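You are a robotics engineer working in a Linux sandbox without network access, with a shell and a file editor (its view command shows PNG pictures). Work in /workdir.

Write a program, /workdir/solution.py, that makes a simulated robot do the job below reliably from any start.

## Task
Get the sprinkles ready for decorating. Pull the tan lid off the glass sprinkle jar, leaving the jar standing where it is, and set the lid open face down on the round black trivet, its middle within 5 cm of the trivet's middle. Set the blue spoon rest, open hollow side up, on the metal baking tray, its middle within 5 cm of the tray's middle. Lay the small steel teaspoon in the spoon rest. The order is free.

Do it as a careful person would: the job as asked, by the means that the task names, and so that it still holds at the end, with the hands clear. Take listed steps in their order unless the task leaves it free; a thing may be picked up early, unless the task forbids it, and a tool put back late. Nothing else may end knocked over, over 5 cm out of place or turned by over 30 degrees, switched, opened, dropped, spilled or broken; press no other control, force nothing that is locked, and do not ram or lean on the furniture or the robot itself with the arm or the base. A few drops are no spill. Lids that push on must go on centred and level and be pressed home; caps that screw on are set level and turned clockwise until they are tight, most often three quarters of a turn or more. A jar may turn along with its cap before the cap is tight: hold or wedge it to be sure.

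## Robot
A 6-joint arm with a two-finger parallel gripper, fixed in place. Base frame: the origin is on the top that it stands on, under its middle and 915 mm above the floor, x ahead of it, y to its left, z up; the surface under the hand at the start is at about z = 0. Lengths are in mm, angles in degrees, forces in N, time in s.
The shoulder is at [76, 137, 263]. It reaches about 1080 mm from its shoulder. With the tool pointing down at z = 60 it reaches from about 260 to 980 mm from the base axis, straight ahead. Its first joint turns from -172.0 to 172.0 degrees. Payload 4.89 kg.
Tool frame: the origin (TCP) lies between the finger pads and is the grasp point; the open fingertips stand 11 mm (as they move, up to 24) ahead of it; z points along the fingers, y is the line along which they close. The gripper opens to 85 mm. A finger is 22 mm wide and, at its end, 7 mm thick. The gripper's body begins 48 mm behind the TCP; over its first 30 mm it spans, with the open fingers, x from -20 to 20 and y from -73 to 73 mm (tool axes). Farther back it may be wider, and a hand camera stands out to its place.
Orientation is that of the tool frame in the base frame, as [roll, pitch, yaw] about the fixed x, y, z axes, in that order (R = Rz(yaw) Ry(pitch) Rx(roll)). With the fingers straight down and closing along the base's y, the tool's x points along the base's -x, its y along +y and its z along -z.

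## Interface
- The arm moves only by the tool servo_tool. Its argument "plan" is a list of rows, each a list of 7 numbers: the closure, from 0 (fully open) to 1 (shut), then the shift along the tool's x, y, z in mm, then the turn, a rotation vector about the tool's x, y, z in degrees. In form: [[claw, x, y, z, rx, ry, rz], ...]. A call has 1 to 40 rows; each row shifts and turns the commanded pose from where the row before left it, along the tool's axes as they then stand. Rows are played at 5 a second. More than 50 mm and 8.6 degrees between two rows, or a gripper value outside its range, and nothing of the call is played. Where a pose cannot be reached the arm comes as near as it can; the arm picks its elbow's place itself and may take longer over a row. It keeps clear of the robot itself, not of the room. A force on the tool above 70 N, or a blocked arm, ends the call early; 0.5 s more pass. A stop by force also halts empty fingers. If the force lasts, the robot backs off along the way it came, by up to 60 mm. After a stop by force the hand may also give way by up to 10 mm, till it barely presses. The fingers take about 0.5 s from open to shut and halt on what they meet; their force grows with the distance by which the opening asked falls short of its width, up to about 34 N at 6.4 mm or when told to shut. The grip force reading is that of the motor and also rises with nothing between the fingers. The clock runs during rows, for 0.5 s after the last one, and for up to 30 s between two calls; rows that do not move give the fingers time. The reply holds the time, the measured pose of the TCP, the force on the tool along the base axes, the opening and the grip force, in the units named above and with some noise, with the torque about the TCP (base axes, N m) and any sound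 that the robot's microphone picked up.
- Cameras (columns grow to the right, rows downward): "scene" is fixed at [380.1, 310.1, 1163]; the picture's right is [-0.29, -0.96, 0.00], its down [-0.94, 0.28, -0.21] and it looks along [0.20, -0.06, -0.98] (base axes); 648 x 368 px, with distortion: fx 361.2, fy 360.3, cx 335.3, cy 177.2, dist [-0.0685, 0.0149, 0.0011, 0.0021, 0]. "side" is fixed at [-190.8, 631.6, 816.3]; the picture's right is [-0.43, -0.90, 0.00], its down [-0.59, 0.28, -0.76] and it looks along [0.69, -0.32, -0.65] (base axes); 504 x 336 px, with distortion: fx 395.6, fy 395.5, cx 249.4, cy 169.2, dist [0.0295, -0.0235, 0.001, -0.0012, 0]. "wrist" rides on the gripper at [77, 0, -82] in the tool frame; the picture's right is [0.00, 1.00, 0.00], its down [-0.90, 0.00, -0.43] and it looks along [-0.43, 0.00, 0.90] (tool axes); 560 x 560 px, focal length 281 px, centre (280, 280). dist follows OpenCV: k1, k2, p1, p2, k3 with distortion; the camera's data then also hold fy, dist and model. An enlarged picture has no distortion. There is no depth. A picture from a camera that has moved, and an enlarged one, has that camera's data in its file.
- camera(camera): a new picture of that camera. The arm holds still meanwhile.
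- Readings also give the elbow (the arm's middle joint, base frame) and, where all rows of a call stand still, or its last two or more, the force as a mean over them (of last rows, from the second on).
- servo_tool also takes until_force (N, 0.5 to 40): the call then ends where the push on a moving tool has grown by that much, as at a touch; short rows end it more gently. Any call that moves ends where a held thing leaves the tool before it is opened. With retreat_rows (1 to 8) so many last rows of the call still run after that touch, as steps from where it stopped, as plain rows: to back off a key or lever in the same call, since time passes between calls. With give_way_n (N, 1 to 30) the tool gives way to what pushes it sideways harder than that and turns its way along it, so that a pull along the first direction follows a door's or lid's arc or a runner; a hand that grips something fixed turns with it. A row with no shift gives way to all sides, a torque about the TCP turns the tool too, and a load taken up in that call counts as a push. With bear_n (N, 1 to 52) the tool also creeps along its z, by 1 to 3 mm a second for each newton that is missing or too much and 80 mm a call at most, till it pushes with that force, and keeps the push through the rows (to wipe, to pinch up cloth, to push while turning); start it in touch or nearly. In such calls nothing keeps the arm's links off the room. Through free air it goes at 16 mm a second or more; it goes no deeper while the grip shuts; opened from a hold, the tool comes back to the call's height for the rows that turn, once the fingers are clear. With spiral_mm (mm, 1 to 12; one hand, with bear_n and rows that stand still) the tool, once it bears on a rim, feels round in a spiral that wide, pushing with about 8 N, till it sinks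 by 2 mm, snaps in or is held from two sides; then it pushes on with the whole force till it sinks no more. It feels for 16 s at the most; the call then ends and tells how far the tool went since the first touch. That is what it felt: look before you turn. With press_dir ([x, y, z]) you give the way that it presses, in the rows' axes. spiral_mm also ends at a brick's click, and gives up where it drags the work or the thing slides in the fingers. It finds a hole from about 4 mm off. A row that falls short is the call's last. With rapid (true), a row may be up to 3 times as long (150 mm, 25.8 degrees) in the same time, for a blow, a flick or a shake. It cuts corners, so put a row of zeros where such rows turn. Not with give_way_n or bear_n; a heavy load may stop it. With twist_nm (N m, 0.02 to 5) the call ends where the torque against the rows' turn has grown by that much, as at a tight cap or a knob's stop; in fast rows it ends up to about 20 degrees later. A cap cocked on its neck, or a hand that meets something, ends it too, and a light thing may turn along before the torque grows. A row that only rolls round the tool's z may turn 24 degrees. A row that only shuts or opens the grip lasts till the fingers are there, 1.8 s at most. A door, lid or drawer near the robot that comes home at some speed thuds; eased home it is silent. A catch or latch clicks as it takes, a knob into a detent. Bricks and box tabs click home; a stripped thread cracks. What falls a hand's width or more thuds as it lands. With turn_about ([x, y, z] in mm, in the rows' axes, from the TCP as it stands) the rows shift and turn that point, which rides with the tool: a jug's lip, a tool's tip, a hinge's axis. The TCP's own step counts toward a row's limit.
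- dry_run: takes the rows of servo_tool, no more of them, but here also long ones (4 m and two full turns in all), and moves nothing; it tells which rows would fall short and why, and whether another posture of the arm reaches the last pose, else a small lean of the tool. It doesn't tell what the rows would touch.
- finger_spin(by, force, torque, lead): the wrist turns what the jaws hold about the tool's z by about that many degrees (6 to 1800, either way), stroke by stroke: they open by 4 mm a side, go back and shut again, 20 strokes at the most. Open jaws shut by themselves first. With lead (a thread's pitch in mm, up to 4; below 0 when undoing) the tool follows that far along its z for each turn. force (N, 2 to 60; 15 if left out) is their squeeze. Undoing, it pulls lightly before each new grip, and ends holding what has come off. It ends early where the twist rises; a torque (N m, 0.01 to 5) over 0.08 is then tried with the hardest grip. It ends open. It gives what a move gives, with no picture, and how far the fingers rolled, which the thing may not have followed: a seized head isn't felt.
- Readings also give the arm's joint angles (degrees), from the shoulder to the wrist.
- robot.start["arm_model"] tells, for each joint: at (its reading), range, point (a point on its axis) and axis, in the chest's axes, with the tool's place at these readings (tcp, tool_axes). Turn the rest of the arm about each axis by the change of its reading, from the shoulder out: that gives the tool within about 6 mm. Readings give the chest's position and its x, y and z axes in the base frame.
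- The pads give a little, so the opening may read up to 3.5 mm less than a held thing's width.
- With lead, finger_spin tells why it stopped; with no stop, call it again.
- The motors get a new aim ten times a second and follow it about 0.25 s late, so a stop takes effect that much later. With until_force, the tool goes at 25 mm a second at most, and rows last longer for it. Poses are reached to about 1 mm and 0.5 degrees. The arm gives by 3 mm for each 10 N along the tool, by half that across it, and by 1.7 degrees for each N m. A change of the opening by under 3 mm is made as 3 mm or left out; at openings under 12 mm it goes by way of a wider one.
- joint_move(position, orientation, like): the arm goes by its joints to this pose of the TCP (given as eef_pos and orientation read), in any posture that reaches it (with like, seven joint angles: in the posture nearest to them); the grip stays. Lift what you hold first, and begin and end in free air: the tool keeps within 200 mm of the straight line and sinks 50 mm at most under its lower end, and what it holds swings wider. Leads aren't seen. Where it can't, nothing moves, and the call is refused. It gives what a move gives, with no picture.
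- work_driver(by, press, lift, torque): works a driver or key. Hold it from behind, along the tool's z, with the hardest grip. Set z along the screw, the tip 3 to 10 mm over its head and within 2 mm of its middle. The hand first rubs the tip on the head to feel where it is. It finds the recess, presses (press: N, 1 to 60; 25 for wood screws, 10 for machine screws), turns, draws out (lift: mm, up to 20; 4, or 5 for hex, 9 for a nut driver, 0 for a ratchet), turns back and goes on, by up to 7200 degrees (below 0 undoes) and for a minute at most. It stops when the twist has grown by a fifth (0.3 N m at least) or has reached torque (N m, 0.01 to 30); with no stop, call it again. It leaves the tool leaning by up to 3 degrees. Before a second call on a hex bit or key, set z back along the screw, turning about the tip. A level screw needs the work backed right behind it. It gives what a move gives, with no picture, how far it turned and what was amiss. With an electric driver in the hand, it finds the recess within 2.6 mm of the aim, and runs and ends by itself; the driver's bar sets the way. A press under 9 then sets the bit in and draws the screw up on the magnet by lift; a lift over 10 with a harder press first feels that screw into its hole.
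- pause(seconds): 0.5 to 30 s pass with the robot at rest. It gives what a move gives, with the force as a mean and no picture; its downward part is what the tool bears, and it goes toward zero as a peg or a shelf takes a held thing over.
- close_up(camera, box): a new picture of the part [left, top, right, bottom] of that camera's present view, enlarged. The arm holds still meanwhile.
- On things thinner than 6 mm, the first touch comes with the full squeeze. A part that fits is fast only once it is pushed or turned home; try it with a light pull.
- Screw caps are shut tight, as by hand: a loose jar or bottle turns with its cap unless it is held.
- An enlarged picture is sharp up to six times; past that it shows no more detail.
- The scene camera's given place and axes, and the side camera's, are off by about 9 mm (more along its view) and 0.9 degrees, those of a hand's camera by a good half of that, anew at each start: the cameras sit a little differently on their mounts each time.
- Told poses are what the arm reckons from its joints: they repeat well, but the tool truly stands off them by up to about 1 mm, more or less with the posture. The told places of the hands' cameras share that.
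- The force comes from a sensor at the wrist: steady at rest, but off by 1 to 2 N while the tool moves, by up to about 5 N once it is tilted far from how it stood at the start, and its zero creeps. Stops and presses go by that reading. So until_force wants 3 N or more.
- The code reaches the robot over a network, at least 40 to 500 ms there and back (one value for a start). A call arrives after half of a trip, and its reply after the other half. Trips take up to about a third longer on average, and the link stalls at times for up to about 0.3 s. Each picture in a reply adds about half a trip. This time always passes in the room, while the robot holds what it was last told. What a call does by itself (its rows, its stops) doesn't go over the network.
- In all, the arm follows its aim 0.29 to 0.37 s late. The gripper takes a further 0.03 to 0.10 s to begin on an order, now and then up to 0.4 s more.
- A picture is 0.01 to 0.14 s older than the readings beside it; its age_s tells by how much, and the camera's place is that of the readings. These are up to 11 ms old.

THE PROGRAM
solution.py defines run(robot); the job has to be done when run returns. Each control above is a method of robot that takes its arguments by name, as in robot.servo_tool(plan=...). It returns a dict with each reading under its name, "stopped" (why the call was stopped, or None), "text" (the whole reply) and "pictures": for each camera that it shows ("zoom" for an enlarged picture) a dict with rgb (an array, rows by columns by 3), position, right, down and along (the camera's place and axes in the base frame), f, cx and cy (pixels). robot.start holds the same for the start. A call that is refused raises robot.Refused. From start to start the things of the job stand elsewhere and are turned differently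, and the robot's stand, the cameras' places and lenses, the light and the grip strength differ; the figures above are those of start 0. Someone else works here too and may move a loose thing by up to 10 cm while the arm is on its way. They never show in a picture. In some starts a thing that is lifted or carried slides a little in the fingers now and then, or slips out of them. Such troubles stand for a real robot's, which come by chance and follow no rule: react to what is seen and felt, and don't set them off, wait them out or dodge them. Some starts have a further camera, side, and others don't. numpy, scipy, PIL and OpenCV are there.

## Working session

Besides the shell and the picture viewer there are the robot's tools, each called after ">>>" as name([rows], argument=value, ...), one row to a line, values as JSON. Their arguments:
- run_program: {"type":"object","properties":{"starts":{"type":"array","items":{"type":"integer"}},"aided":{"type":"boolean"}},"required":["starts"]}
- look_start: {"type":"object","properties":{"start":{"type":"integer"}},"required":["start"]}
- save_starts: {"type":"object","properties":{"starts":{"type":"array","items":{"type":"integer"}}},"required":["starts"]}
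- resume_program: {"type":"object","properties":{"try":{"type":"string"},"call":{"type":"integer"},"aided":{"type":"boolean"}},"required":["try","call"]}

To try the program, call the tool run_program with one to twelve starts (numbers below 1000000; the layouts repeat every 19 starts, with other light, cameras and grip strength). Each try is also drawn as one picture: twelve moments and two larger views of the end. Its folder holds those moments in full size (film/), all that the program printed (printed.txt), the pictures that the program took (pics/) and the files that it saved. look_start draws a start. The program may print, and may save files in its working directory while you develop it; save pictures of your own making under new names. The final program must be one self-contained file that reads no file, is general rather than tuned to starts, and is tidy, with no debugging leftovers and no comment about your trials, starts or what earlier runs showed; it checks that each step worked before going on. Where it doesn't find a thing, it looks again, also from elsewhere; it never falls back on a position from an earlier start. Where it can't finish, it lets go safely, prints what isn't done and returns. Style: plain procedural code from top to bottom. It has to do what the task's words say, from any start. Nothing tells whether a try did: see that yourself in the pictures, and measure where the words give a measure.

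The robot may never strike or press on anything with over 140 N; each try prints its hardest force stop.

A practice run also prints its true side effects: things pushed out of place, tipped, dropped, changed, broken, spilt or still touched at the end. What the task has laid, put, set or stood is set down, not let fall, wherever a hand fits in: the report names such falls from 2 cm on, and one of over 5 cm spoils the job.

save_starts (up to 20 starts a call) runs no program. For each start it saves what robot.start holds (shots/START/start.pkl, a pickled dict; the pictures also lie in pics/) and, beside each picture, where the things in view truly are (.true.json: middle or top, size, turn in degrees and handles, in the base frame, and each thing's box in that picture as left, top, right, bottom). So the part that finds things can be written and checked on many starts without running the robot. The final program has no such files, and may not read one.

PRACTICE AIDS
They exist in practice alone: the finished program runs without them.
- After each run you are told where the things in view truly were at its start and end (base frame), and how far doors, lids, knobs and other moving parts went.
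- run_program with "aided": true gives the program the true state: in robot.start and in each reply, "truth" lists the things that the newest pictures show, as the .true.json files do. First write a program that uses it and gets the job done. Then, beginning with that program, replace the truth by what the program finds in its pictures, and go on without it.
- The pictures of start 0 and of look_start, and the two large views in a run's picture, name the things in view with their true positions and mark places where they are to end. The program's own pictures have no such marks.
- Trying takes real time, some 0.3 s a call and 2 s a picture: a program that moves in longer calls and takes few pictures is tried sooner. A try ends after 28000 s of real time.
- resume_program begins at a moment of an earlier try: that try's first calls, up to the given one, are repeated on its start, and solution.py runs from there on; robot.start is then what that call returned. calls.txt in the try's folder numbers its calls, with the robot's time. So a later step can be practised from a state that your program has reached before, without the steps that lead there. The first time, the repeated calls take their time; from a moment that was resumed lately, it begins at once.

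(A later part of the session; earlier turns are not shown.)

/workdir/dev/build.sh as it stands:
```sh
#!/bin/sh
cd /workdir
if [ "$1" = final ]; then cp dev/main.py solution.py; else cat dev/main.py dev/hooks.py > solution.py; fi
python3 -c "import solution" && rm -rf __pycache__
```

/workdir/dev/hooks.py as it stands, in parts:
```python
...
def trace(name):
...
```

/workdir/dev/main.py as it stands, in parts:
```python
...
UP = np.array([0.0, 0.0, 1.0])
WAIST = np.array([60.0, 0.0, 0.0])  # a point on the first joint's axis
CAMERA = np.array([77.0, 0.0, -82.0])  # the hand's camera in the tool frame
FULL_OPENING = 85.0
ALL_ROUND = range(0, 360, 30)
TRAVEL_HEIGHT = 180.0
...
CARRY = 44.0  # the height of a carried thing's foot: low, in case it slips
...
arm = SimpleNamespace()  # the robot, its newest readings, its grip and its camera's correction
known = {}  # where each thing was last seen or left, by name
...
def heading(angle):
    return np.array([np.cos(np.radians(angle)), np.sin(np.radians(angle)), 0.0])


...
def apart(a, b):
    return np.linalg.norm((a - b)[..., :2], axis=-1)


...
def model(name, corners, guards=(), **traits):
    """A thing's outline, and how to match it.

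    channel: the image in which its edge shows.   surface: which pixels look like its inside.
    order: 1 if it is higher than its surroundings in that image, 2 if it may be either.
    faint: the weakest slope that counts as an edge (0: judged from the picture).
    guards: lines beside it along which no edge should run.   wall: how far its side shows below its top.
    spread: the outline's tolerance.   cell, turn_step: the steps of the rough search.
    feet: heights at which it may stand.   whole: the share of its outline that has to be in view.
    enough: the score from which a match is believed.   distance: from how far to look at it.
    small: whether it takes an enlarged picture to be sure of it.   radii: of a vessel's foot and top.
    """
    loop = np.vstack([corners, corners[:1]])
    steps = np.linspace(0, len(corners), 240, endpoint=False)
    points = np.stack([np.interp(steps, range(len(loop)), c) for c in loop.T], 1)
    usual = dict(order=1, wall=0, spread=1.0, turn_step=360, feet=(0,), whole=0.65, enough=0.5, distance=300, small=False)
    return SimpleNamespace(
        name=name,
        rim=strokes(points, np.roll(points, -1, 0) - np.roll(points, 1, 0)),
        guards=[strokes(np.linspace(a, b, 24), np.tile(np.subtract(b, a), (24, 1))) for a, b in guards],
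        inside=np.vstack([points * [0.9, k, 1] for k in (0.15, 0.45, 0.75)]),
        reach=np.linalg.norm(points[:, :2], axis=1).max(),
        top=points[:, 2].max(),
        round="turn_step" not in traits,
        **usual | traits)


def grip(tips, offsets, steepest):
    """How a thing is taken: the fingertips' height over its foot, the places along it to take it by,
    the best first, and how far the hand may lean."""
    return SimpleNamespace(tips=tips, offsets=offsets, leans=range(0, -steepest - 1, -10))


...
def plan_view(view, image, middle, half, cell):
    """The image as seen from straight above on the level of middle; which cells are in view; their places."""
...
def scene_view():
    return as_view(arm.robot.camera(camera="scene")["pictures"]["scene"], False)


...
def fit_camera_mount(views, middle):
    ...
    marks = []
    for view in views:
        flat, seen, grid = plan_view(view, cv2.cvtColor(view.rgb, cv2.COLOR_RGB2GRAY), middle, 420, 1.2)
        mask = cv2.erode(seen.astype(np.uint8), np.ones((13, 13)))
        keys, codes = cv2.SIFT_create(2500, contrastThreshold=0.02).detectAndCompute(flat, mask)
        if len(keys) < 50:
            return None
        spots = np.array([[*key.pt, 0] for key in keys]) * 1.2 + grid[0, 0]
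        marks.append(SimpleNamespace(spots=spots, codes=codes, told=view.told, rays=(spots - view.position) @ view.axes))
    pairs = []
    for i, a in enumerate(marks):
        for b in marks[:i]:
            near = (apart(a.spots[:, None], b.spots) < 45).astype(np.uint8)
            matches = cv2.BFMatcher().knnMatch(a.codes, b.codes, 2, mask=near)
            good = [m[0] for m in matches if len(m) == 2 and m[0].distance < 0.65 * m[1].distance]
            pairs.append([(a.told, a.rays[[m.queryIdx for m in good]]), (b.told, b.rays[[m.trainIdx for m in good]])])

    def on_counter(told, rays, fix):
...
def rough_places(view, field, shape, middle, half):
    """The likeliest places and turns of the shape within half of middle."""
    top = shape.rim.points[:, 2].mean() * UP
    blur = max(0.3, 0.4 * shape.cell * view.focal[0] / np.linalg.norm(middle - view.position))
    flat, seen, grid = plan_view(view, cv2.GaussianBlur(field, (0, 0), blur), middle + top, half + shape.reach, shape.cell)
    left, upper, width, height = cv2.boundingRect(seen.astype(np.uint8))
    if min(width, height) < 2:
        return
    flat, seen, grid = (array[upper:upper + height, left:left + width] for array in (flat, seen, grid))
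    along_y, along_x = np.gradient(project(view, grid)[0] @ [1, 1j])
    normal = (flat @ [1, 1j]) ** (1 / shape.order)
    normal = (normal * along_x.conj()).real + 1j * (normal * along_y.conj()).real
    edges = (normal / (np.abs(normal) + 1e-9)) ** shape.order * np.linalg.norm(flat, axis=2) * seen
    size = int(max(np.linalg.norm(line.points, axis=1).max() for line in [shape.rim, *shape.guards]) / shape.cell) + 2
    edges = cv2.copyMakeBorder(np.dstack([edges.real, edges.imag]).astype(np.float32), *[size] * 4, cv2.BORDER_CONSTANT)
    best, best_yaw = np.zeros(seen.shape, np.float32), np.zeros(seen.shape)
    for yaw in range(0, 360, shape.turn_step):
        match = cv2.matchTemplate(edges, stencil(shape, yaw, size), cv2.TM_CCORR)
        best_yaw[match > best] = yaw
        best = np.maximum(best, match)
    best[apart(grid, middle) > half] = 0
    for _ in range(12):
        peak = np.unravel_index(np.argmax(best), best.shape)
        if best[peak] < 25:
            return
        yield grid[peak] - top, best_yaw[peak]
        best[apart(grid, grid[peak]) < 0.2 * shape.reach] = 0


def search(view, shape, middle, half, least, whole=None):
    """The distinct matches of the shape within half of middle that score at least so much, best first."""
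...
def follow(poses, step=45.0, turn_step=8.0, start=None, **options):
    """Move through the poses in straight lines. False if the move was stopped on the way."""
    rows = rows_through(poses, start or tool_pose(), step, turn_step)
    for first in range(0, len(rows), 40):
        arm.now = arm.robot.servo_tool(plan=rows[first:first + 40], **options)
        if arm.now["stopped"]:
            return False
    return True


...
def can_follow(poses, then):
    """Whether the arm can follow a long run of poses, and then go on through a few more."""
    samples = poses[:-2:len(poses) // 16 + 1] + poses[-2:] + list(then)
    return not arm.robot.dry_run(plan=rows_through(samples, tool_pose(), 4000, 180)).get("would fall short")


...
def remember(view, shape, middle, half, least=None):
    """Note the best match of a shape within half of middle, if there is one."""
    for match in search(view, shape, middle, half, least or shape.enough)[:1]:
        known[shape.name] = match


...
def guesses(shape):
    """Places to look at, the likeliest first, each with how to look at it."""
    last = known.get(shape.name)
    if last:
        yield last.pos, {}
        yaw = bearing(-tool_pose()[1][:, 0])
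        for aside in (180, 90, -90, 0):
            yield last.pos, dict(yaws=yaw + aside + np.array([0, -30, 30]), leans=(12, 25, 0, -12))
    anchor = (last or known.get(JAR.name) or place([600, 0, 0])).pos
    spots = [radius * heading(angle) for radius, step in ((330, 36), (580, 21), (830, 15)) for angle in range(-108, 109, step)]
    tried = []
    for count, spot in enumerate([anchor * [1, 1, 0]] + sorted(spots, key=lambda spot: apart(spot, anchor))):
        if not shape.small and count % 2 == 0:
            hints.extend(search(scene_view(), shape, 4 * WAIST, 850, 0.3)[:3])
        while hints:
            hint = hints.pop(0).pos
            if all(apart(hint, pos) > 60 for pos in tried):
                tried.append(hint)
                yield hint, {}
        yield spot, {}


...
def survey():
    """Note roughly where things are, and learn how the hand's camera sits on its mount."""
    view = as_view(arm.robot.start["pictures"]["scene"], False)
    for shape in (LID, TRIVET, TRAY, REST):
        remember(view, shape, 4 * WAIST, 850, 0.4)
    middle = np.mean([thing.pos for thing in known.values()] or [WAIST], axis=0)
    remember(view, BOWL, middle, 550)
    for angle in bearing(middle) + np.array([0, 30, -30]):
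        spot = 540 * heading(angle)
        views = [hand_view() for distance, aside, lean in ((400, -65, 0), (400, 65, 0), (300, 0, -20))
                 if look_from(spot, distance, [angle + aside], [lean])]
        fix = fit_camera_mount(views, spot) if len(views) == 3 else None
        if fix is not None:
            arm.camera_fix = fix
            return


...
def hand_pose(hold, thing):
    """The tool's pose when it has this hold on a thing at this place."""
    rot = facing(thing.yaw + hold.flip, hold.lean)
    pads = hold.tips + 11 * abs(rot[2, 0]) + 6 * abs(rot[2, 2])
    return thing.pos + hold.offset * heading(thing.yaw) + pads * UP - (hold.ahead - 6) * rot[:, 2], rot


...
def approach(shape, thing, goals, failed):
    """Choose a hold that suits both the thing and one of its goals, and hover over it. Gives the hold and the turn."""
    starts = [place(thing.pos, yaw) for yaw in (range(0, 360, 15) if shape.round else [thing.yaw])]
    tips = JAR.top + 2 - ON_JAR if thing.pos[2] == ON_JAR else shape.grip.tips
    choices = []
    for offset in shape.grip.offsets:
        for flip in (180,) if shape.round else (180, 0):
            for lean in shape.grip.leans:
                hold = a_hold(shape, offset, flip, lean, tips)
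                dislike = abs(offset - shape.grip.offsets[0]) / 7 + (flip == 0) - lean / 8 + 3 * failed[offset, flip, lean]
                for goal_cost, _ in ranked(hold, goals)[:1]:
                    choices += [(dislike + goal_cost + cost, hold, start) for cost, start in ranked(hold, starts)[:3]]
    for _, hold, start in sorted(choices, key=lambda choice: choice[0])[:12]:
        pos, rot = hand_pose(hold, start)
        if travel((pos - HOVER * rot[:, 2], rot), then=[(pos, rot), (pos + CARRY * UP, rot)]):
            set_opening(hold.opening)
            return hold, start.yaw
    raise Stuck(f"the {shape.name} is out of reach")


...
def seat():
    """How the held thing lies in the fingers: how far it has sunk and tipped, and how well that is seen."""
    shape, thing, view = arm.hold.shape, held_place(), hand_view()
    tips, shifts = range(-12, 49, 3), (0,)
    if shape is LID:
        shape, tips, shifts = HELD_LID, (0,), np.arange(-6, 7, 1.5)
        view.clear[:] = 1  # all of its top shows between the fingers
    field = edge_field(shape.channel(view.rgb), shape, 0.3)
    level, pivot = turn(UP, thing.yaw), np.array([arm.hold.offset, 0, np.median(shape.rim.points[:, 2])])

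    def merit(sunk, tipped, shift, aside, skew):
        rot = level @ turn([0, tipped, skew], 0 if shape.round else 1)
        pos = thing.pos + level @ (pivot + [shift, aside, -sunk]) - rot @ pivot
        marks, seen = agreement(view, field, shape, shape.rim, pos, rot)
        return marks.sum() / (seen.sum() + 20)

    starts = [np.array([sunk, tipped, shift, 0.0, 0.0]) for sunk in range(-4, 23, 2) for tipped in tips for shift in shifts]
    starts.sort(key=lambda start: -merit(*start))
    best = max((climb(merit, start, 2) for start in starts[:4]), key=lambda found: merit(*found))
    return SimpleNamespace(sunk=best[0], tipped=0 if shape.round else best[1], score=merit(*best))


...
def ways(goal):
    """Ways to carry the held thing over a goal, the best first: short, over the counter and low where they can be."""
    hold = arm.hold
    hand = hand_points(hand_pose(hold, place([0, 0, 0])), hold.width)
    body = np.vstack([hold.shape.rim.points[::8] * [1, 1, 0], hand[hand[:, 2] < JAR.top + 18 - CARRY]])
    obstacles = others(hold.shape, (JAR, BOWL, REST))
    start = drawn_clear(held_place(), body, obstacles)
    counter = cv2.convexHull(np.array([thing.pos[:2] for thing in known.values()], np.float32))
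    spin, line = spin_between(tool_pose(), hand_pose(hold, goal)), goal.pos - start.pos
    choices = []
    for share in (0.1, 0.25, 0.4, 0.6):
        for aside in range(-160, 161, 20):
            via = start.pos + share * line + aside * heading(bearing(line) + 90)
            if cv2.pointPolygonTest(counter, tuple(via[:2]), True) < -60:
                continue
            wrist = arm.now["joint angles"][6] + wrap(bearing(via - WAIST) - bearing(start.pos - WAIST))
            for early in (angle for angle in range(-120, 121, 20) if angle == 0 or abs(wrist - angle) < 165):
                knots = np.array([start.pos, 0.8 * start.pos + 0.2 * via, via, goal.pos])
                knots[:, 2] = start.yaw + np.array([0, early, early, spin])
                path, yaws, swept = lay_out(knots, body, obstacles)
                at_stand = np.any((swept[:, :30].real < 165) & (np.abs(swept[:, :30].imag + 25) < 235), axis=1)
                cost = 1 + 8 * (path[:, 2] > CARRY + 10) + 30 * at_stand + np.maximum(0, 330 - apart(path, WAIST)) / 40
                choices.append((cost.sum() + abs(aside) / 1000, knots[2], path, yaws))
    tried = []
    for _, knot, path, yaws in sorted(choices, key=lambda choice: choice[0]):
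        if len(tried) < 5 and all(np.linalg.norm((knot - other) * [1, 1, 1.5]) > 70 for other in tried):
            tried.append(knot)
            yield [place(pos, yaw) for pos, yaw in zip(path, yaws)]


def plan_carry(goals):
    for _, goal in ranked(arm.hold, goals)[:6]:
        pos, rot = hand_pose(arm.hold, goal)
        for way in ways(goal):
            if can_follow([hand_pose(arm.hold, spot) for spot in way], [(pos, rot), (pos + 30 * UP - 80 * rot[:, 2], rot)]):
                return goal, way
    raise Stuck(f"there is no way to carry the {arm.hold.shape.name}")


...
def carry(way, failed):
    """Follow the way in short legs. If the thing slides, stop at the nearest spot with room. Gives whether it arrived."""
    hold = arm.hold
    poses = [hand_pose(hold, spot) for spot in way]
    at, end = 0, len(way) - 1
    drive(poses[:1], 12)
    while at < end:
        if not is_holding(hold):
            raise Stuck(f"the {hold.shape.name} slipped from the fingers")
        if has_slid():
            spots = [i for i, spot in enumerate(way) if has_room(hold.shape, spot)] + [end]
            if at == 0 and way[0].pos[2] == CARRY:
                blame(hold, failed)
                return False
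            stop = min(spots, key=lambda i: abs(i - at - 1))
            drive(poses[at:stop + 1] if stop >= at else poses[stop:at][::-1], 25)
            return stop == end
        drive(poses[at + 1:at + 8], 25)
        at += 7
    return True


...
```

View /workdir/runs/040_start257/film.png

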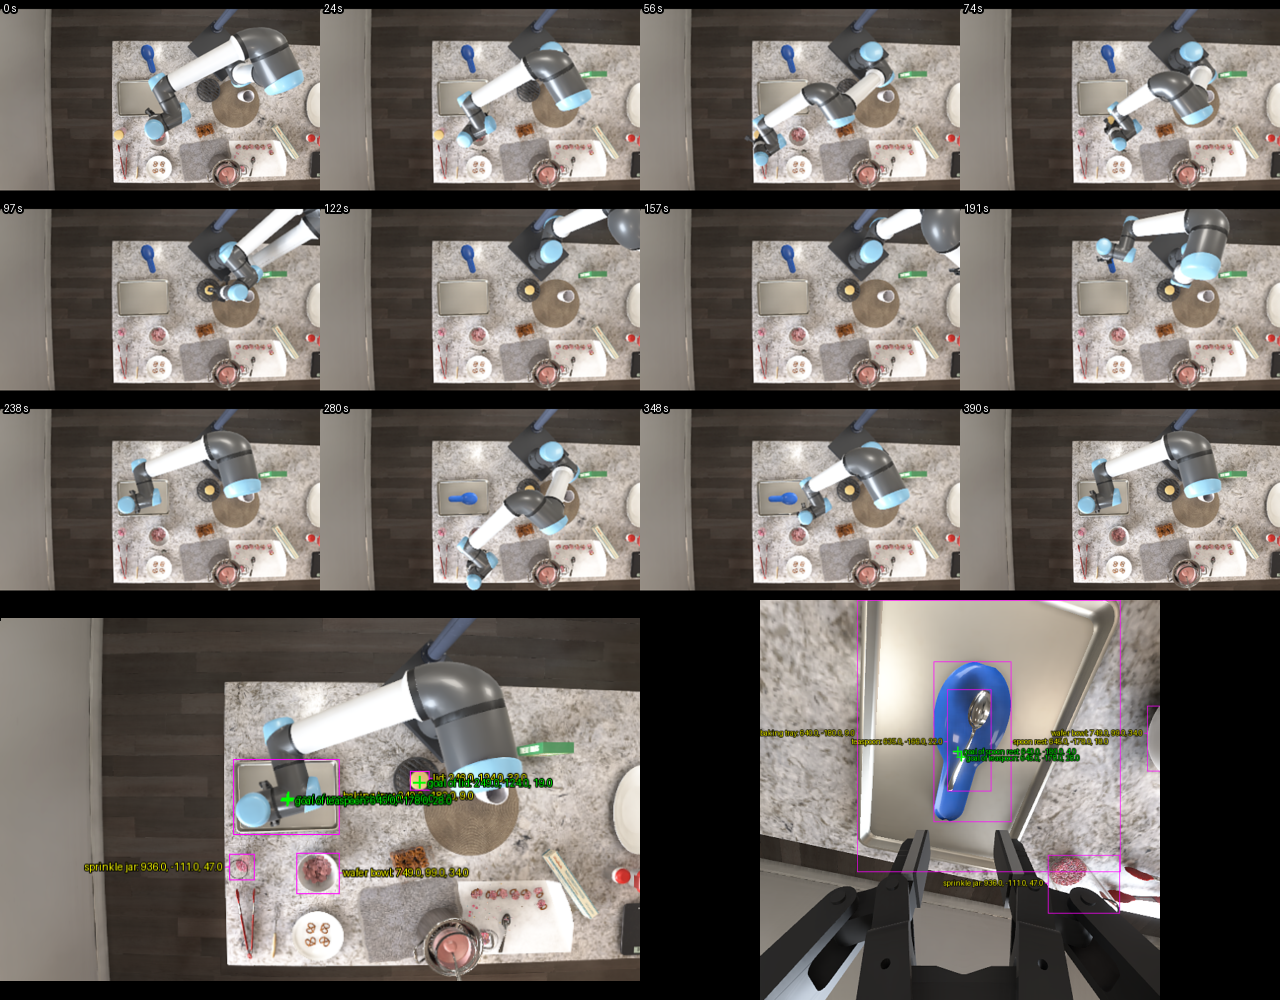

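```bash
cd /workdir; grep -v "DRY\|PIC" runs/040_start257/trace.txt | cut -c1-220 | head -24; echo ...; grep -v "DRY\|PIC\| travel" runs/040_start257/trace.txt | awk '$1>=268 && $1<=338' | cut -c1-230 | sed 's/servo_tool //'
```

```text
   0.0 search (view, lid, [240.0, 0.0, 0.0], 850) -> ([932.4, -121.6, 85.0] y0 s0.92, [966.3, -122.1, 2.0] y0 s0.92, [462.5, 295.2, 85.0] y0 s0.52, [512.4, 293.0, 19.0] y0 s0.49) [1.4s]
   0.0 search (view, trivet, [240.0, 0.0, 0.0], 850) -> ([251.9, 116.6, 0.0] y0 s0.83) [0.3s]
   0.0 search (view, tray, [240.0, 0.0, 0.0], 850) -> ([-248.9, 345.3, 0.0] y161 s0.41) [5.1s]
   0.0 search (view, spoon rest, [240.0, 0.0, 0.0], 850) -> ([399.8, -360.8, 2.0] y242 s0.97) [1.3s]
   0.0 search (view, wafer bowl, [333.8, -5.1, 21.8], 550) -> () [0.2s]
  11.7   servo_tool n11 [537.1, -2.0, 310.3] [-179.9, 0.0, 114.0] F[1.0, 0.5, 0.1] M[-0.04, 0.15, 0.04] w85.0 g0.0  
  11.7 travel (([537.1, -1.9, 310.0], R)) -> True [0.0s]
  17.6   servo_tool n20 [537.0, -14.3, 310.3] [179.8, 0.1, -115.7] F[0.3, 0.8, 1.5] M[-0.1, 0.05, 0.01] w85.0 g0.0  
  17.6 travel (([536.9, -14.6, 310.0], R)) -> True [0.0s]
  21.9   servo_tool n12 [625.8, -9.5, 194.7] [-179.8, -19.7, 178.9] F[0.9, 0.2, 1.4] M[0.0, 0.05, 0.04] w85.0 g0.1  
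  21.9 travel (([625.6, -9.6, 194.4], R)) -> True [0.0s]
  21.9 fit_camera_mount ((view, view, view), [539.9, -8.3, 0.0]) -> [-0.9, -0.9, -0.2, 0.2, -0.1, -0.3] [1.1s]
  27.6   servo_tool n13 [265.2, 116.2, 212.9] [179.7, -0.1, -179.7] F[0.2, 0.4, 0.6] M[-0.02, 0.03, 0.01] w85.0 g0.1  
  27.6 travel (([265.9, 116.6, 212.0], R)) -> True [0.0s]
  27.6 search (view, trivet, [251.9, 116.6, 0.0], 260) -> ([246.8, 125.4, 0.0] y0 s0.64) [0.1s]
  27.6 locate (trivet) -> [246.8, 125.4, 0.0] y0 s0.64 [0.3s]
  34.5   servo_tool n23 [918.5, -123.9, 259.9] [-179.9, 11.9, 179.9] F[-0.1, 0.5, 0.6] M[-0.06, 0.01, -0.03] w85.0 g0.0  
  34.5 travel (([918.4, -121.6, 258.7], R)) -> True [0.0s]
  34.5 search (view, lid, [932.4, -121.6, 85.0], 260) -> ([933.0, -111.5, 85.0] y0 s0.73) [0.4s]
  34.5 search (view, wafer bowl, [933.0, -111.5, 85.0], 350) -> () [0.1s]
  34.5 locate (lid) -> [933.0, -111.5, 85.0] y0 s0.73 [0.8s]
  41.0   servo_tool n17 [920.6, -66.5, 232.4] [-180.0, -20.0, -75.0] F[-0.2, 0.8, 0.4] M[-0.06, -0.03, 0.0] w85.0 g0.1  
  41.0 travel (([921.0, -66.7, 232.7], R)) -> True [0.0s]
  42.2   servo_tool n1 [920.7, -66.5, 232.4] [-180.0, -20.0, -75.0] F[-0.06, 0.79, 0.45] M[-0.06, 0.02, -0.01] w85.0 g0.1  
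...
 273.8   n13 [823.6, 165.9, 212.0] [-179.9, 0.0, 149.9] F[0.2, 0.1, 0.6] M[0.02, 0.03, 0.02] w58.8 g0.0  
 273.8 search (view, teaspoon, [811.9, 172.6, 0.0], 260) -> ([841.8, 186.6, 1.0] y123 s0.49, [679.6, -39.5, 1.0] y327 s0.29, [760.2, 163.4, 1.0] y3 s0.26) [1.8s]
 273.8 search (view, teaspoon, [841.8, 186.6, 1.0], 25) -> ([841.6, 186.8, 1.0] y124 s0.60) [0.7s]
 273.8 search (view, wafer bowl, [841.6, 186.8, 1.0], 350) -> ([747.8, 99.0, 0.0] y0 s0.74) [0.1s]
 273.8 search (view, jar, [933.4, -111.5, 0.0], 110) -> () [0.0s]
 273.8 locate (teaspoon) -> [841.6, 186.8, 1.0] y124 s0.60 [15.8s]
 280.2   n6 [848.3, 177.2, 151.9] [-179.7, -0.1, 123.7] F[0.3, 0.8, 0.8] M[-0.09, 0.04, 0.01] w58.8 g0.1  
 281.6   n1 [848.2, 177.4, 151.8] [-179.8, -0.1, 123.8] F[0.25, 0.55, 0.75] M[-0.06, 0.04, 0.01] w22.8 g0.1  
 281.6 approach (teaspoon, [841.6, 186.8, 1.0] y124 s0.60, ([633.4, -168.0, 19.0] y137 s0.00), Counter()) -> (hold(-12,180,0,1.5), 123.54) [0.1s]
 281.6 search (view, teaspoon, [841.6, 186.8, 1.0], 130) -> ([842.4, 186.4, 1.0] y124 s0.56) [1.2s]
 281.6 search (view, teaspoon, [842.4, 186.4, 1.0], 25) -> ([842.4, 186.5, 1.0] y124 s0.61) [0.6s]
 281.6 search (view, wafer bowl, [842.4, 186.5, 1.0], 350) -> ([747.9, 99.9, 0.0] y0 s0.52) [0.1s]
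 281.6 search (view, jar, [933.4, -111.5, 0.0], 110) -> () [0.0s]
 285.8   n1 [848.9, 176.0, 131.8] [179.6, 0.3, 123.8] F[1.2, 0.5, 1.5] M[-0.06, 0.16, 0.02] w22.8 g0.0  
 290.2   n9 [849.0, 176.3, 44.4] [-179.7, -0.1, 124.3] F[0.0, 0.5, 1.0] M[-0.04, 0.02, 0.03] w22.8 g0.0  
 293.0   n9 [849.0, 176.8, 27.4] [-180.0, -0.2, 123.8] F[1.5, 1.5, 3.4] M[-0.19, 0.18, 0.04] w22.8 g0.1  
 293.0 feel_toward ([849.1, 176.5, 26.5], R) -> 0.95 [0.0s]
 293.0 search (view, teaspoon, [842.4, 186.5, 1.0], 7) -> () [0.5s]
 296.5   n7 [847.4, 177.5, 150.3] [-179.9, -0.1, 123.8] F[0.4, -0.2, 1.0] M[0.05, 0.06, 0.01] w22.8 g0.0  
 298.2   n1 [849.5, 176.6, 151.6] [-179.8, -0.1, 124.3] F[0.4, 0.6, 1.5] M[-0.07, 0.07, 0.02] w22.8 g0.0  
 299.4   n1 [849.6, 176.6, 151.7] [-179.8, -0.1, 124.3] F[0.22, 0.67, 1.4] M[-0.07, 0.01, 0.01] w22.8 g0.0  
 299.4 approach (teaspoon, [842.4, 186.5, 1.0] y124 s0.61, ([633.4, -168.0, 19.0] y137 s0.00), Counter()) -> (hold(-12,180,0,1.5), 124.03) [0.1s]
 299.4 search (view, teaspoon, [842.4, 186.5, 1.0], 130) -> ([767.0, 201.0, 1.0] y128 s0.39) [1.1s]
 299.4 search (view, teaspoon, [767.0, 201.0, 1.0], 25) -> ([765.4, 199.9, 1.0] y129 s0.47) [0.6s]
 299.4 take (teaspoon, [841.6, 186.8, 1.0] y124 s0.60, ([633.4, -168.0, 19.0] y137 s0.00), Counter({(-12, 180, 0): 0.3})) -> False [4.6s]
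 299.4 spoon_step (Counter({(-12, 180, 0): 0.3})) -> False [21.7s]
 306.3   n14 [641.9, -191.2, 213.5] [179.7, 0.1, 89.8] F[0.3, 1.1, 0.8] M[-0.12, 0.06, 0.01] w22.8 g0.1  
 306.3 search (view, spoon rest, [643.6, -177.6, 2.0], 260) -> ([643.8, -177.5, 2.0] y137 s0.90) [0.3s]
 306.3 locate (spoon rest) -> [643.8, -177.5, 2.0] y137 s0.90 [0.4s]
 306.3 search (view, teaspoon, [643.8, -177.5, 2.0], 110) -> () [0.9s]
 312.9   n14 [849.3, 174.5, 213.2] [179.8, 0.1, 119.9] F[0.8, 0.4, 0.5] M[-0.04, 0.11, 0.02] w22.8 g0.0  
 312.9 search (view, teaspoon, [842.4, 186.5, 1.0], 260) -> ([766.6, 200.5, 1.0] y128 s0.44, [660.1, 5.5, 1.0] y303 s0.30, [814.8, 105.9, 1.0] y140 s0.27) [1.7s]
 312.9 search (view, teaspoon, [766.6, 200.5, 1.0], 25) -> ([765.4, 200.0, 1.0] y129 s0.50) [0.7s]
 312.9 search (view, wafer bowl, [765.4, 200.0, 1.0], 350) -> ([747.3, 99.4, 0.0] y0 s0.86) [0.1s]
 312.9 search (view, jar, [933.4, -111.5, 0.0], 110) -> () [0.0s]
 312.9 locate (teaspoon) -> [765.4, 200.0, 1.0] y129 s0.50 [2.7s]
 319.4   n6 [736.3, 235.7, 150.7] [-180.0, -0.4, 128.9] F[0.4, 0.5, 0.9] M[-0.05, 0.06, 0.03] w22.8 g0.1  
 320.7   n1 [736.1, 235.3, 150.8] [-180.0, -0.4, 128.9] F[0.53, 0.56, 1.02] M[-0.08, 0.1, 0.03] w45.8 g0.1  
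 320.7 approach (teaspoon, [765.4, 200.0, 1.0] y129 s0.50, ([633.7, -167.8, 19.0] y137 s0.00), Counter({(-12, 180, 0): 0.3})) -> (hold(46,180,0,1.5), 128.86) [0.1s]
 320.7 search (view, teaspoon, [765.4, 200.0, 1.0], 130) -> ([766.8, 200.0, 1.0] y128 s0.56) [1.2s]
 320.7 search (view, teaspoon, [766.8, 200.0, 1.0], 25) -> ([766.4, 199.6, 1.0] y127 s0.60) [0.6s]
 320.7 search (view, wafer bowl, [766.4, 199.6, 1.0], 350) -> () [0.1s]
 320.7 search (view, jar, [933.4, -111.5, 0.0], 110) -> () [0.0s]
 325.0   n1 [738.5, 236.3, 131.1] [-179.6, 0.3, 127.2] F[0.3, 0.4, 1.6] M[-0.06, 0.04, 0.02] w45.8 g0.0  
 329.5   n9 [739.4, 236.7, 43.7] [179.9, 0.3, 127.2] F[0.4, 0.5, 1.5] M[-0.04, 0.08, 0.03] w45.8 g0.1  
 332.4   n10 [738.6, 236.3, 26.0] [180.0, -0.3, 126.7] F[0.2, 0.7, 1.3] M[-0.09, 0.02, 0.01] w45.8 g0.0  
 332.4 feel_toward ([738.7, 236.3, 25.5], R) -> 0.56 [0.0s]
 332.4 search (view, teaspoon, [766.4, 199.6, 1.0], 7) -> ([767.5, 197.8, 1.0] y126 s0.55) [0.4s]
 334.8   pause n0 [738.6, 236.3, 26.1] [180.0, -0.3, 126.7] F[0.34, 0.43, 1.21] M[-0.1, 0.04, 0.01] w45.8 g0.1  
 334.8 load () -> 1.21 [0.0s]
 336.1   n1 [738.6, 236.3, 26.2] [180.0, -0.3, 126.7] F[0.41, 0.44, 1.53] M[-0.09, 0.07, 0.01] w27.6 g29.4  
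 336.1 take (teaspoon, [765.4, 200.0, 1.0] y129 s0.50, ([633.7, -167.8, 19.0] y137 s0.00), Counter({(-12, 180, 0): 0.3})) -> True [2.6s]
 336.1 PLAN 37 high 9 [(780, 211, 44, -233), (752, 214, 44, -199), (674, 224, 44, -193), (617, 201, 85, -196), (621, 113, 85, -202), (625, 25, 44, -209), (629, -63, 52, -215), (633, -150, 52, -222)] [0.1s]
```

```bash
cd /workdir; cat dev/t_sc.py; ls shots | wc -l; ls shots
```

```text
from t_find import *
from kin import load,things
import sys
sh={'LID':LID,'REST':REST,'TRAY':TRAY,'TRIVET':TRIVET,'BOWL':BOWL}
for n in sys.argv[1:]:
  S=sh[n];R=[];t0=time.time();ss=[]
  for s in list(range(19))+list(range(100,120)):
    T=things(s)
    if S.name not in T: continue
    c=T[S.name][0].copy();c[2]=0
    v=as_view(load(s)['pictures']['scene'],False)
    fs=search(v,S,np.array([300,0,0.]),800)
    ok=[f for f in fs if np.linalg.norm((f.pos-c)[:2])<60]; bad=[f for f in fs if np.linalg.norm((f.pos-c)[:2])>=100]
    R.append((ok[0].score if ok else 0,bad[0].score if bad else 0,np.linalg.norm((ok[0].pos-c)[:2]) if ok else 99));ss.append(s)
  R=np.array(R);print(n,round(time.time()-t0));print(' s  ',np.array(ss));print(' ok ',' '.join('%3d'%x for x in R[:,0]*100));print(' bad',' '.join('%3d'%x for x in R[:,1]*100));print(' err',' '.join('%3d'%x for x in R[:,2]))
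39
0
1
10
100
101
102
103
104
105
106
107
108
109
11
110
111
112
113
114
115
116
117
118
119
12
13
14
15
16
17
18
2
3
4
5
6
7
8
9
```

```bash
cd /workdir; cat > dev/t_weak.py <<'E'
import re,glob,numpy as np
for d in sorted(glob.glob('runs/0[2-4]*_start*')):
    try: L=open(d+'/trace.txt').read().split('\n')
    except: continue
    for name in ('lid','trivet','tray','spoon rest'):
        first=[l for l in L if re.search(r'^ +0\.0 search \(view, %s, \[240'%name,l)]
        loc=[l for l in L if ' locate (%s) -> ['%name in l]
        if not first or not loc: continue
        m=re.search(r'-> \(\[([-\d.]+), ([-\d.]+), [-\d.]+\] y-?\d+ s([\d.]+)',first[0])
        t=re.search(r'-> \[([-\d.]+), ([-\d.]+)',loc[0])
        if not m: print(d,name,'none');continue
        e=np.hypot(float(m[1])-float(t[1]),float(m[2])-float(t[2]))
        if float(m[3])<0.6 or e>110: print(d,name,m[1],m[2],'s',m[3],'err %.0f'%e)
E
python3 dev/t_weak.py; ls -d runs/0[2-4]*_start* | wc -l
```

```text
runs/026_start7 tray 315.9 -142.5 s 0.48 err 9
runs/031_start9 spoon rest 306.7 -267.6 s 0.50 err 15
runs/032_start9 spoon rest 306.7 -267.6 s 0.50 err 15
runs/033_start191 trivet none
runs/033_start192 trivet 270.5 -76.0 s 0.53 err 16
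runs/033_start197 trivet 532.3 294.0 s 0.45 err 23
runs/033_start197 tray none
runs/033_start203 trivet 203.9 227.1 s 0.55 err 16
runs/035_start210 trivet none
runs/035_start213 tray none
runs/039_start230 trivet 263.7 -100.8 s 0.41 err 19
runs/039_start232 trivet 11.2 319.6 s 0.41 err 4
runs/039_start232 tray none
runs/039_start234 trivet none
runs/039_start235 tray none
runs/040_start243 trivet 241.7 106.7 s 0.44 err 14
runs/040_start248 trivet 114.6 233.2 s 0.43 err 14
runs/040_start248 tray none
runs/040_start251 tray none
runs/040_start255 trivet none
runs/040_start257 tray -248.9 345.3 s 0.41 err 1036
78
```

```bash
cd /workdir; cp dev/main.py dev/main_v5.py; python3 - <<'E'
p='dev/main.py'; s=open(p).read()
def rep(a,b,n=1):
    global s
    assert s.count(a)==n,(a,s.count(a))
    s=s.replace(a,b)
rep('''FULL_OPENING = 85.0
''','''IN_REACH = np.array([240.0, 0.0, 0.0]), 850  # the middle and radius of the area in which things are sought
FULL_OPENING = 85.0
''')
rep('''each with how to look at it."""
    last = known.get(shape.name)
''','''each with how to look at it."""
    if not shape.small and shape.name in known and 0 < known[shape.name].score < shape.enough:
        remember(scene_view(), shape, *IN_REACH, 0.6)  # the arm may have hidden it before
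    last = known.get(shape.name)
''')
rep('''    spots = [radius * heading(angle) for radius, step in ((330, 36), (580, 21), (830, 15)) for angle in range(-108, 109, step)]
''','''    rings = (330, 36), (580, 21), (830, 15)
    spots = [radius * heading(angle) for radius, step in rings for angle in range(-108, 109, step)]
''')
rep('search(scene_view(), shape, 4 * WAIST, 850, 0.3)','search(scene_view(), shape, *IN_REACH, 0.3)')
rep('remember(view, shape, 4 * WAIST, 850, 0.4)','remember(view, shape, *IN_REACH, 0.4)')
rep('''    usual = dict(order=1, wall=0, spread=1.0, turn_step=360, feet=(0,), whole=0.65, enough=0.5, distance=300, small=False)
''','''    usual = dict(order=1, wall=0, spread=1.0, turn_step=360, feet=(0,), whole=0.65, enough=0.5, distance=300,
                 small=False)
''')
rep('''        marks.append(SimpleNamespace(spots=spots, codes=codes, told=view.told, rays=(spots - view.position) @ view.axes))
''','''        rays = (spots - view.position) @ view.axes
        marks.append(SimpleNamespace(spots=spots, codes=codes, told=view.told, rays=rays))
''')
rep('''    flat, seen, grid = plan_view(view, cv2.GaussianBlur(field, (0, 0), blur), middle + top, half + shape.reach, shape.cell)
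''','''    soft = cv2.GaussianBlur(field, (0, 0), blur)
    flat, seen, grid = plan_view(view, soft, middle + top, half + shape.reach, shape.cell)
''')
rep('''                dislike = abs(offset - shape.grip.offsets[0]) / 7 + (flip == 0) - lean / 8 + 3 * failed[offset, flip, lean]
''','''                dislike = abs(offset - shape.grip.offsets[0]) / 7 + (flip == 0) - lean / 8
                dislike += 3 * failed[offset, flip, lean]
''')
rep('''    starts = [np.array([sunk, tipped, shift, 0.0, 0.0]) for sunk in range(-4, 23, 2) for tipped in tips for shift in shifts]
''','''    starts = [np.array([sunk, tipped, shift, 0.0, 0.0])
              for sunk in range(-4, 23, 2) for tipped in tips for shift in shifts]
''')
rep('''                cost = 1 + 8 * (path[:, 2] > CARRY + 10) + 30 * at_stand + np.maximum(0, 330 - apart(path, WAIST)) / 40
''','''                cost = 1 + 8 * (path[:, 2] > CARRY + 10) + 30 * at_stand + np.maximum(0, 330 - apart(path, WAIST)) / 40
''')
rep('''        for way in ways(goal):
            if can_follow([hand_pose(arm.hold, spot) for spot in way], [(pos, rot), (pos + 30 * UP - 80 * rot[:, 2], rot)]):
''','''        down_and_away = [(pos, rot), (pos + 30 * UP - 80 * rot[:, 2], rot)]
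        for way in ways(goal):
            if can_follow([hand_pose(arm.hold, spot) for spot in way], down_and_away):
''')
rep('''    """Follow the way in short legs. If the thing slides, stop at the nearest spot with room. Gives whether it arrived."""
''','''    """Follow the way in short legs; if the thing slides, stop where there is room. Gives whether it arrived."""
''')
open(p,'w').write(s)
E
awk 'length>120 {print FNR": "length}' dev/main.py; dev/build.sh final; cmp dev/main.py solution.py && echo final; grep -n "truth\|open(\|pickle\|import" solution.py
```

```text
final
7:from collections import Counter
8:from types import SimpleNamespace
10:import cv2
11:import numpy as np
12:from scipy.ndimage import maximum_filter1d
13:from scipy.optimize import least_squares, minimize
14:from scipy.spatial.transform import Rotation
```

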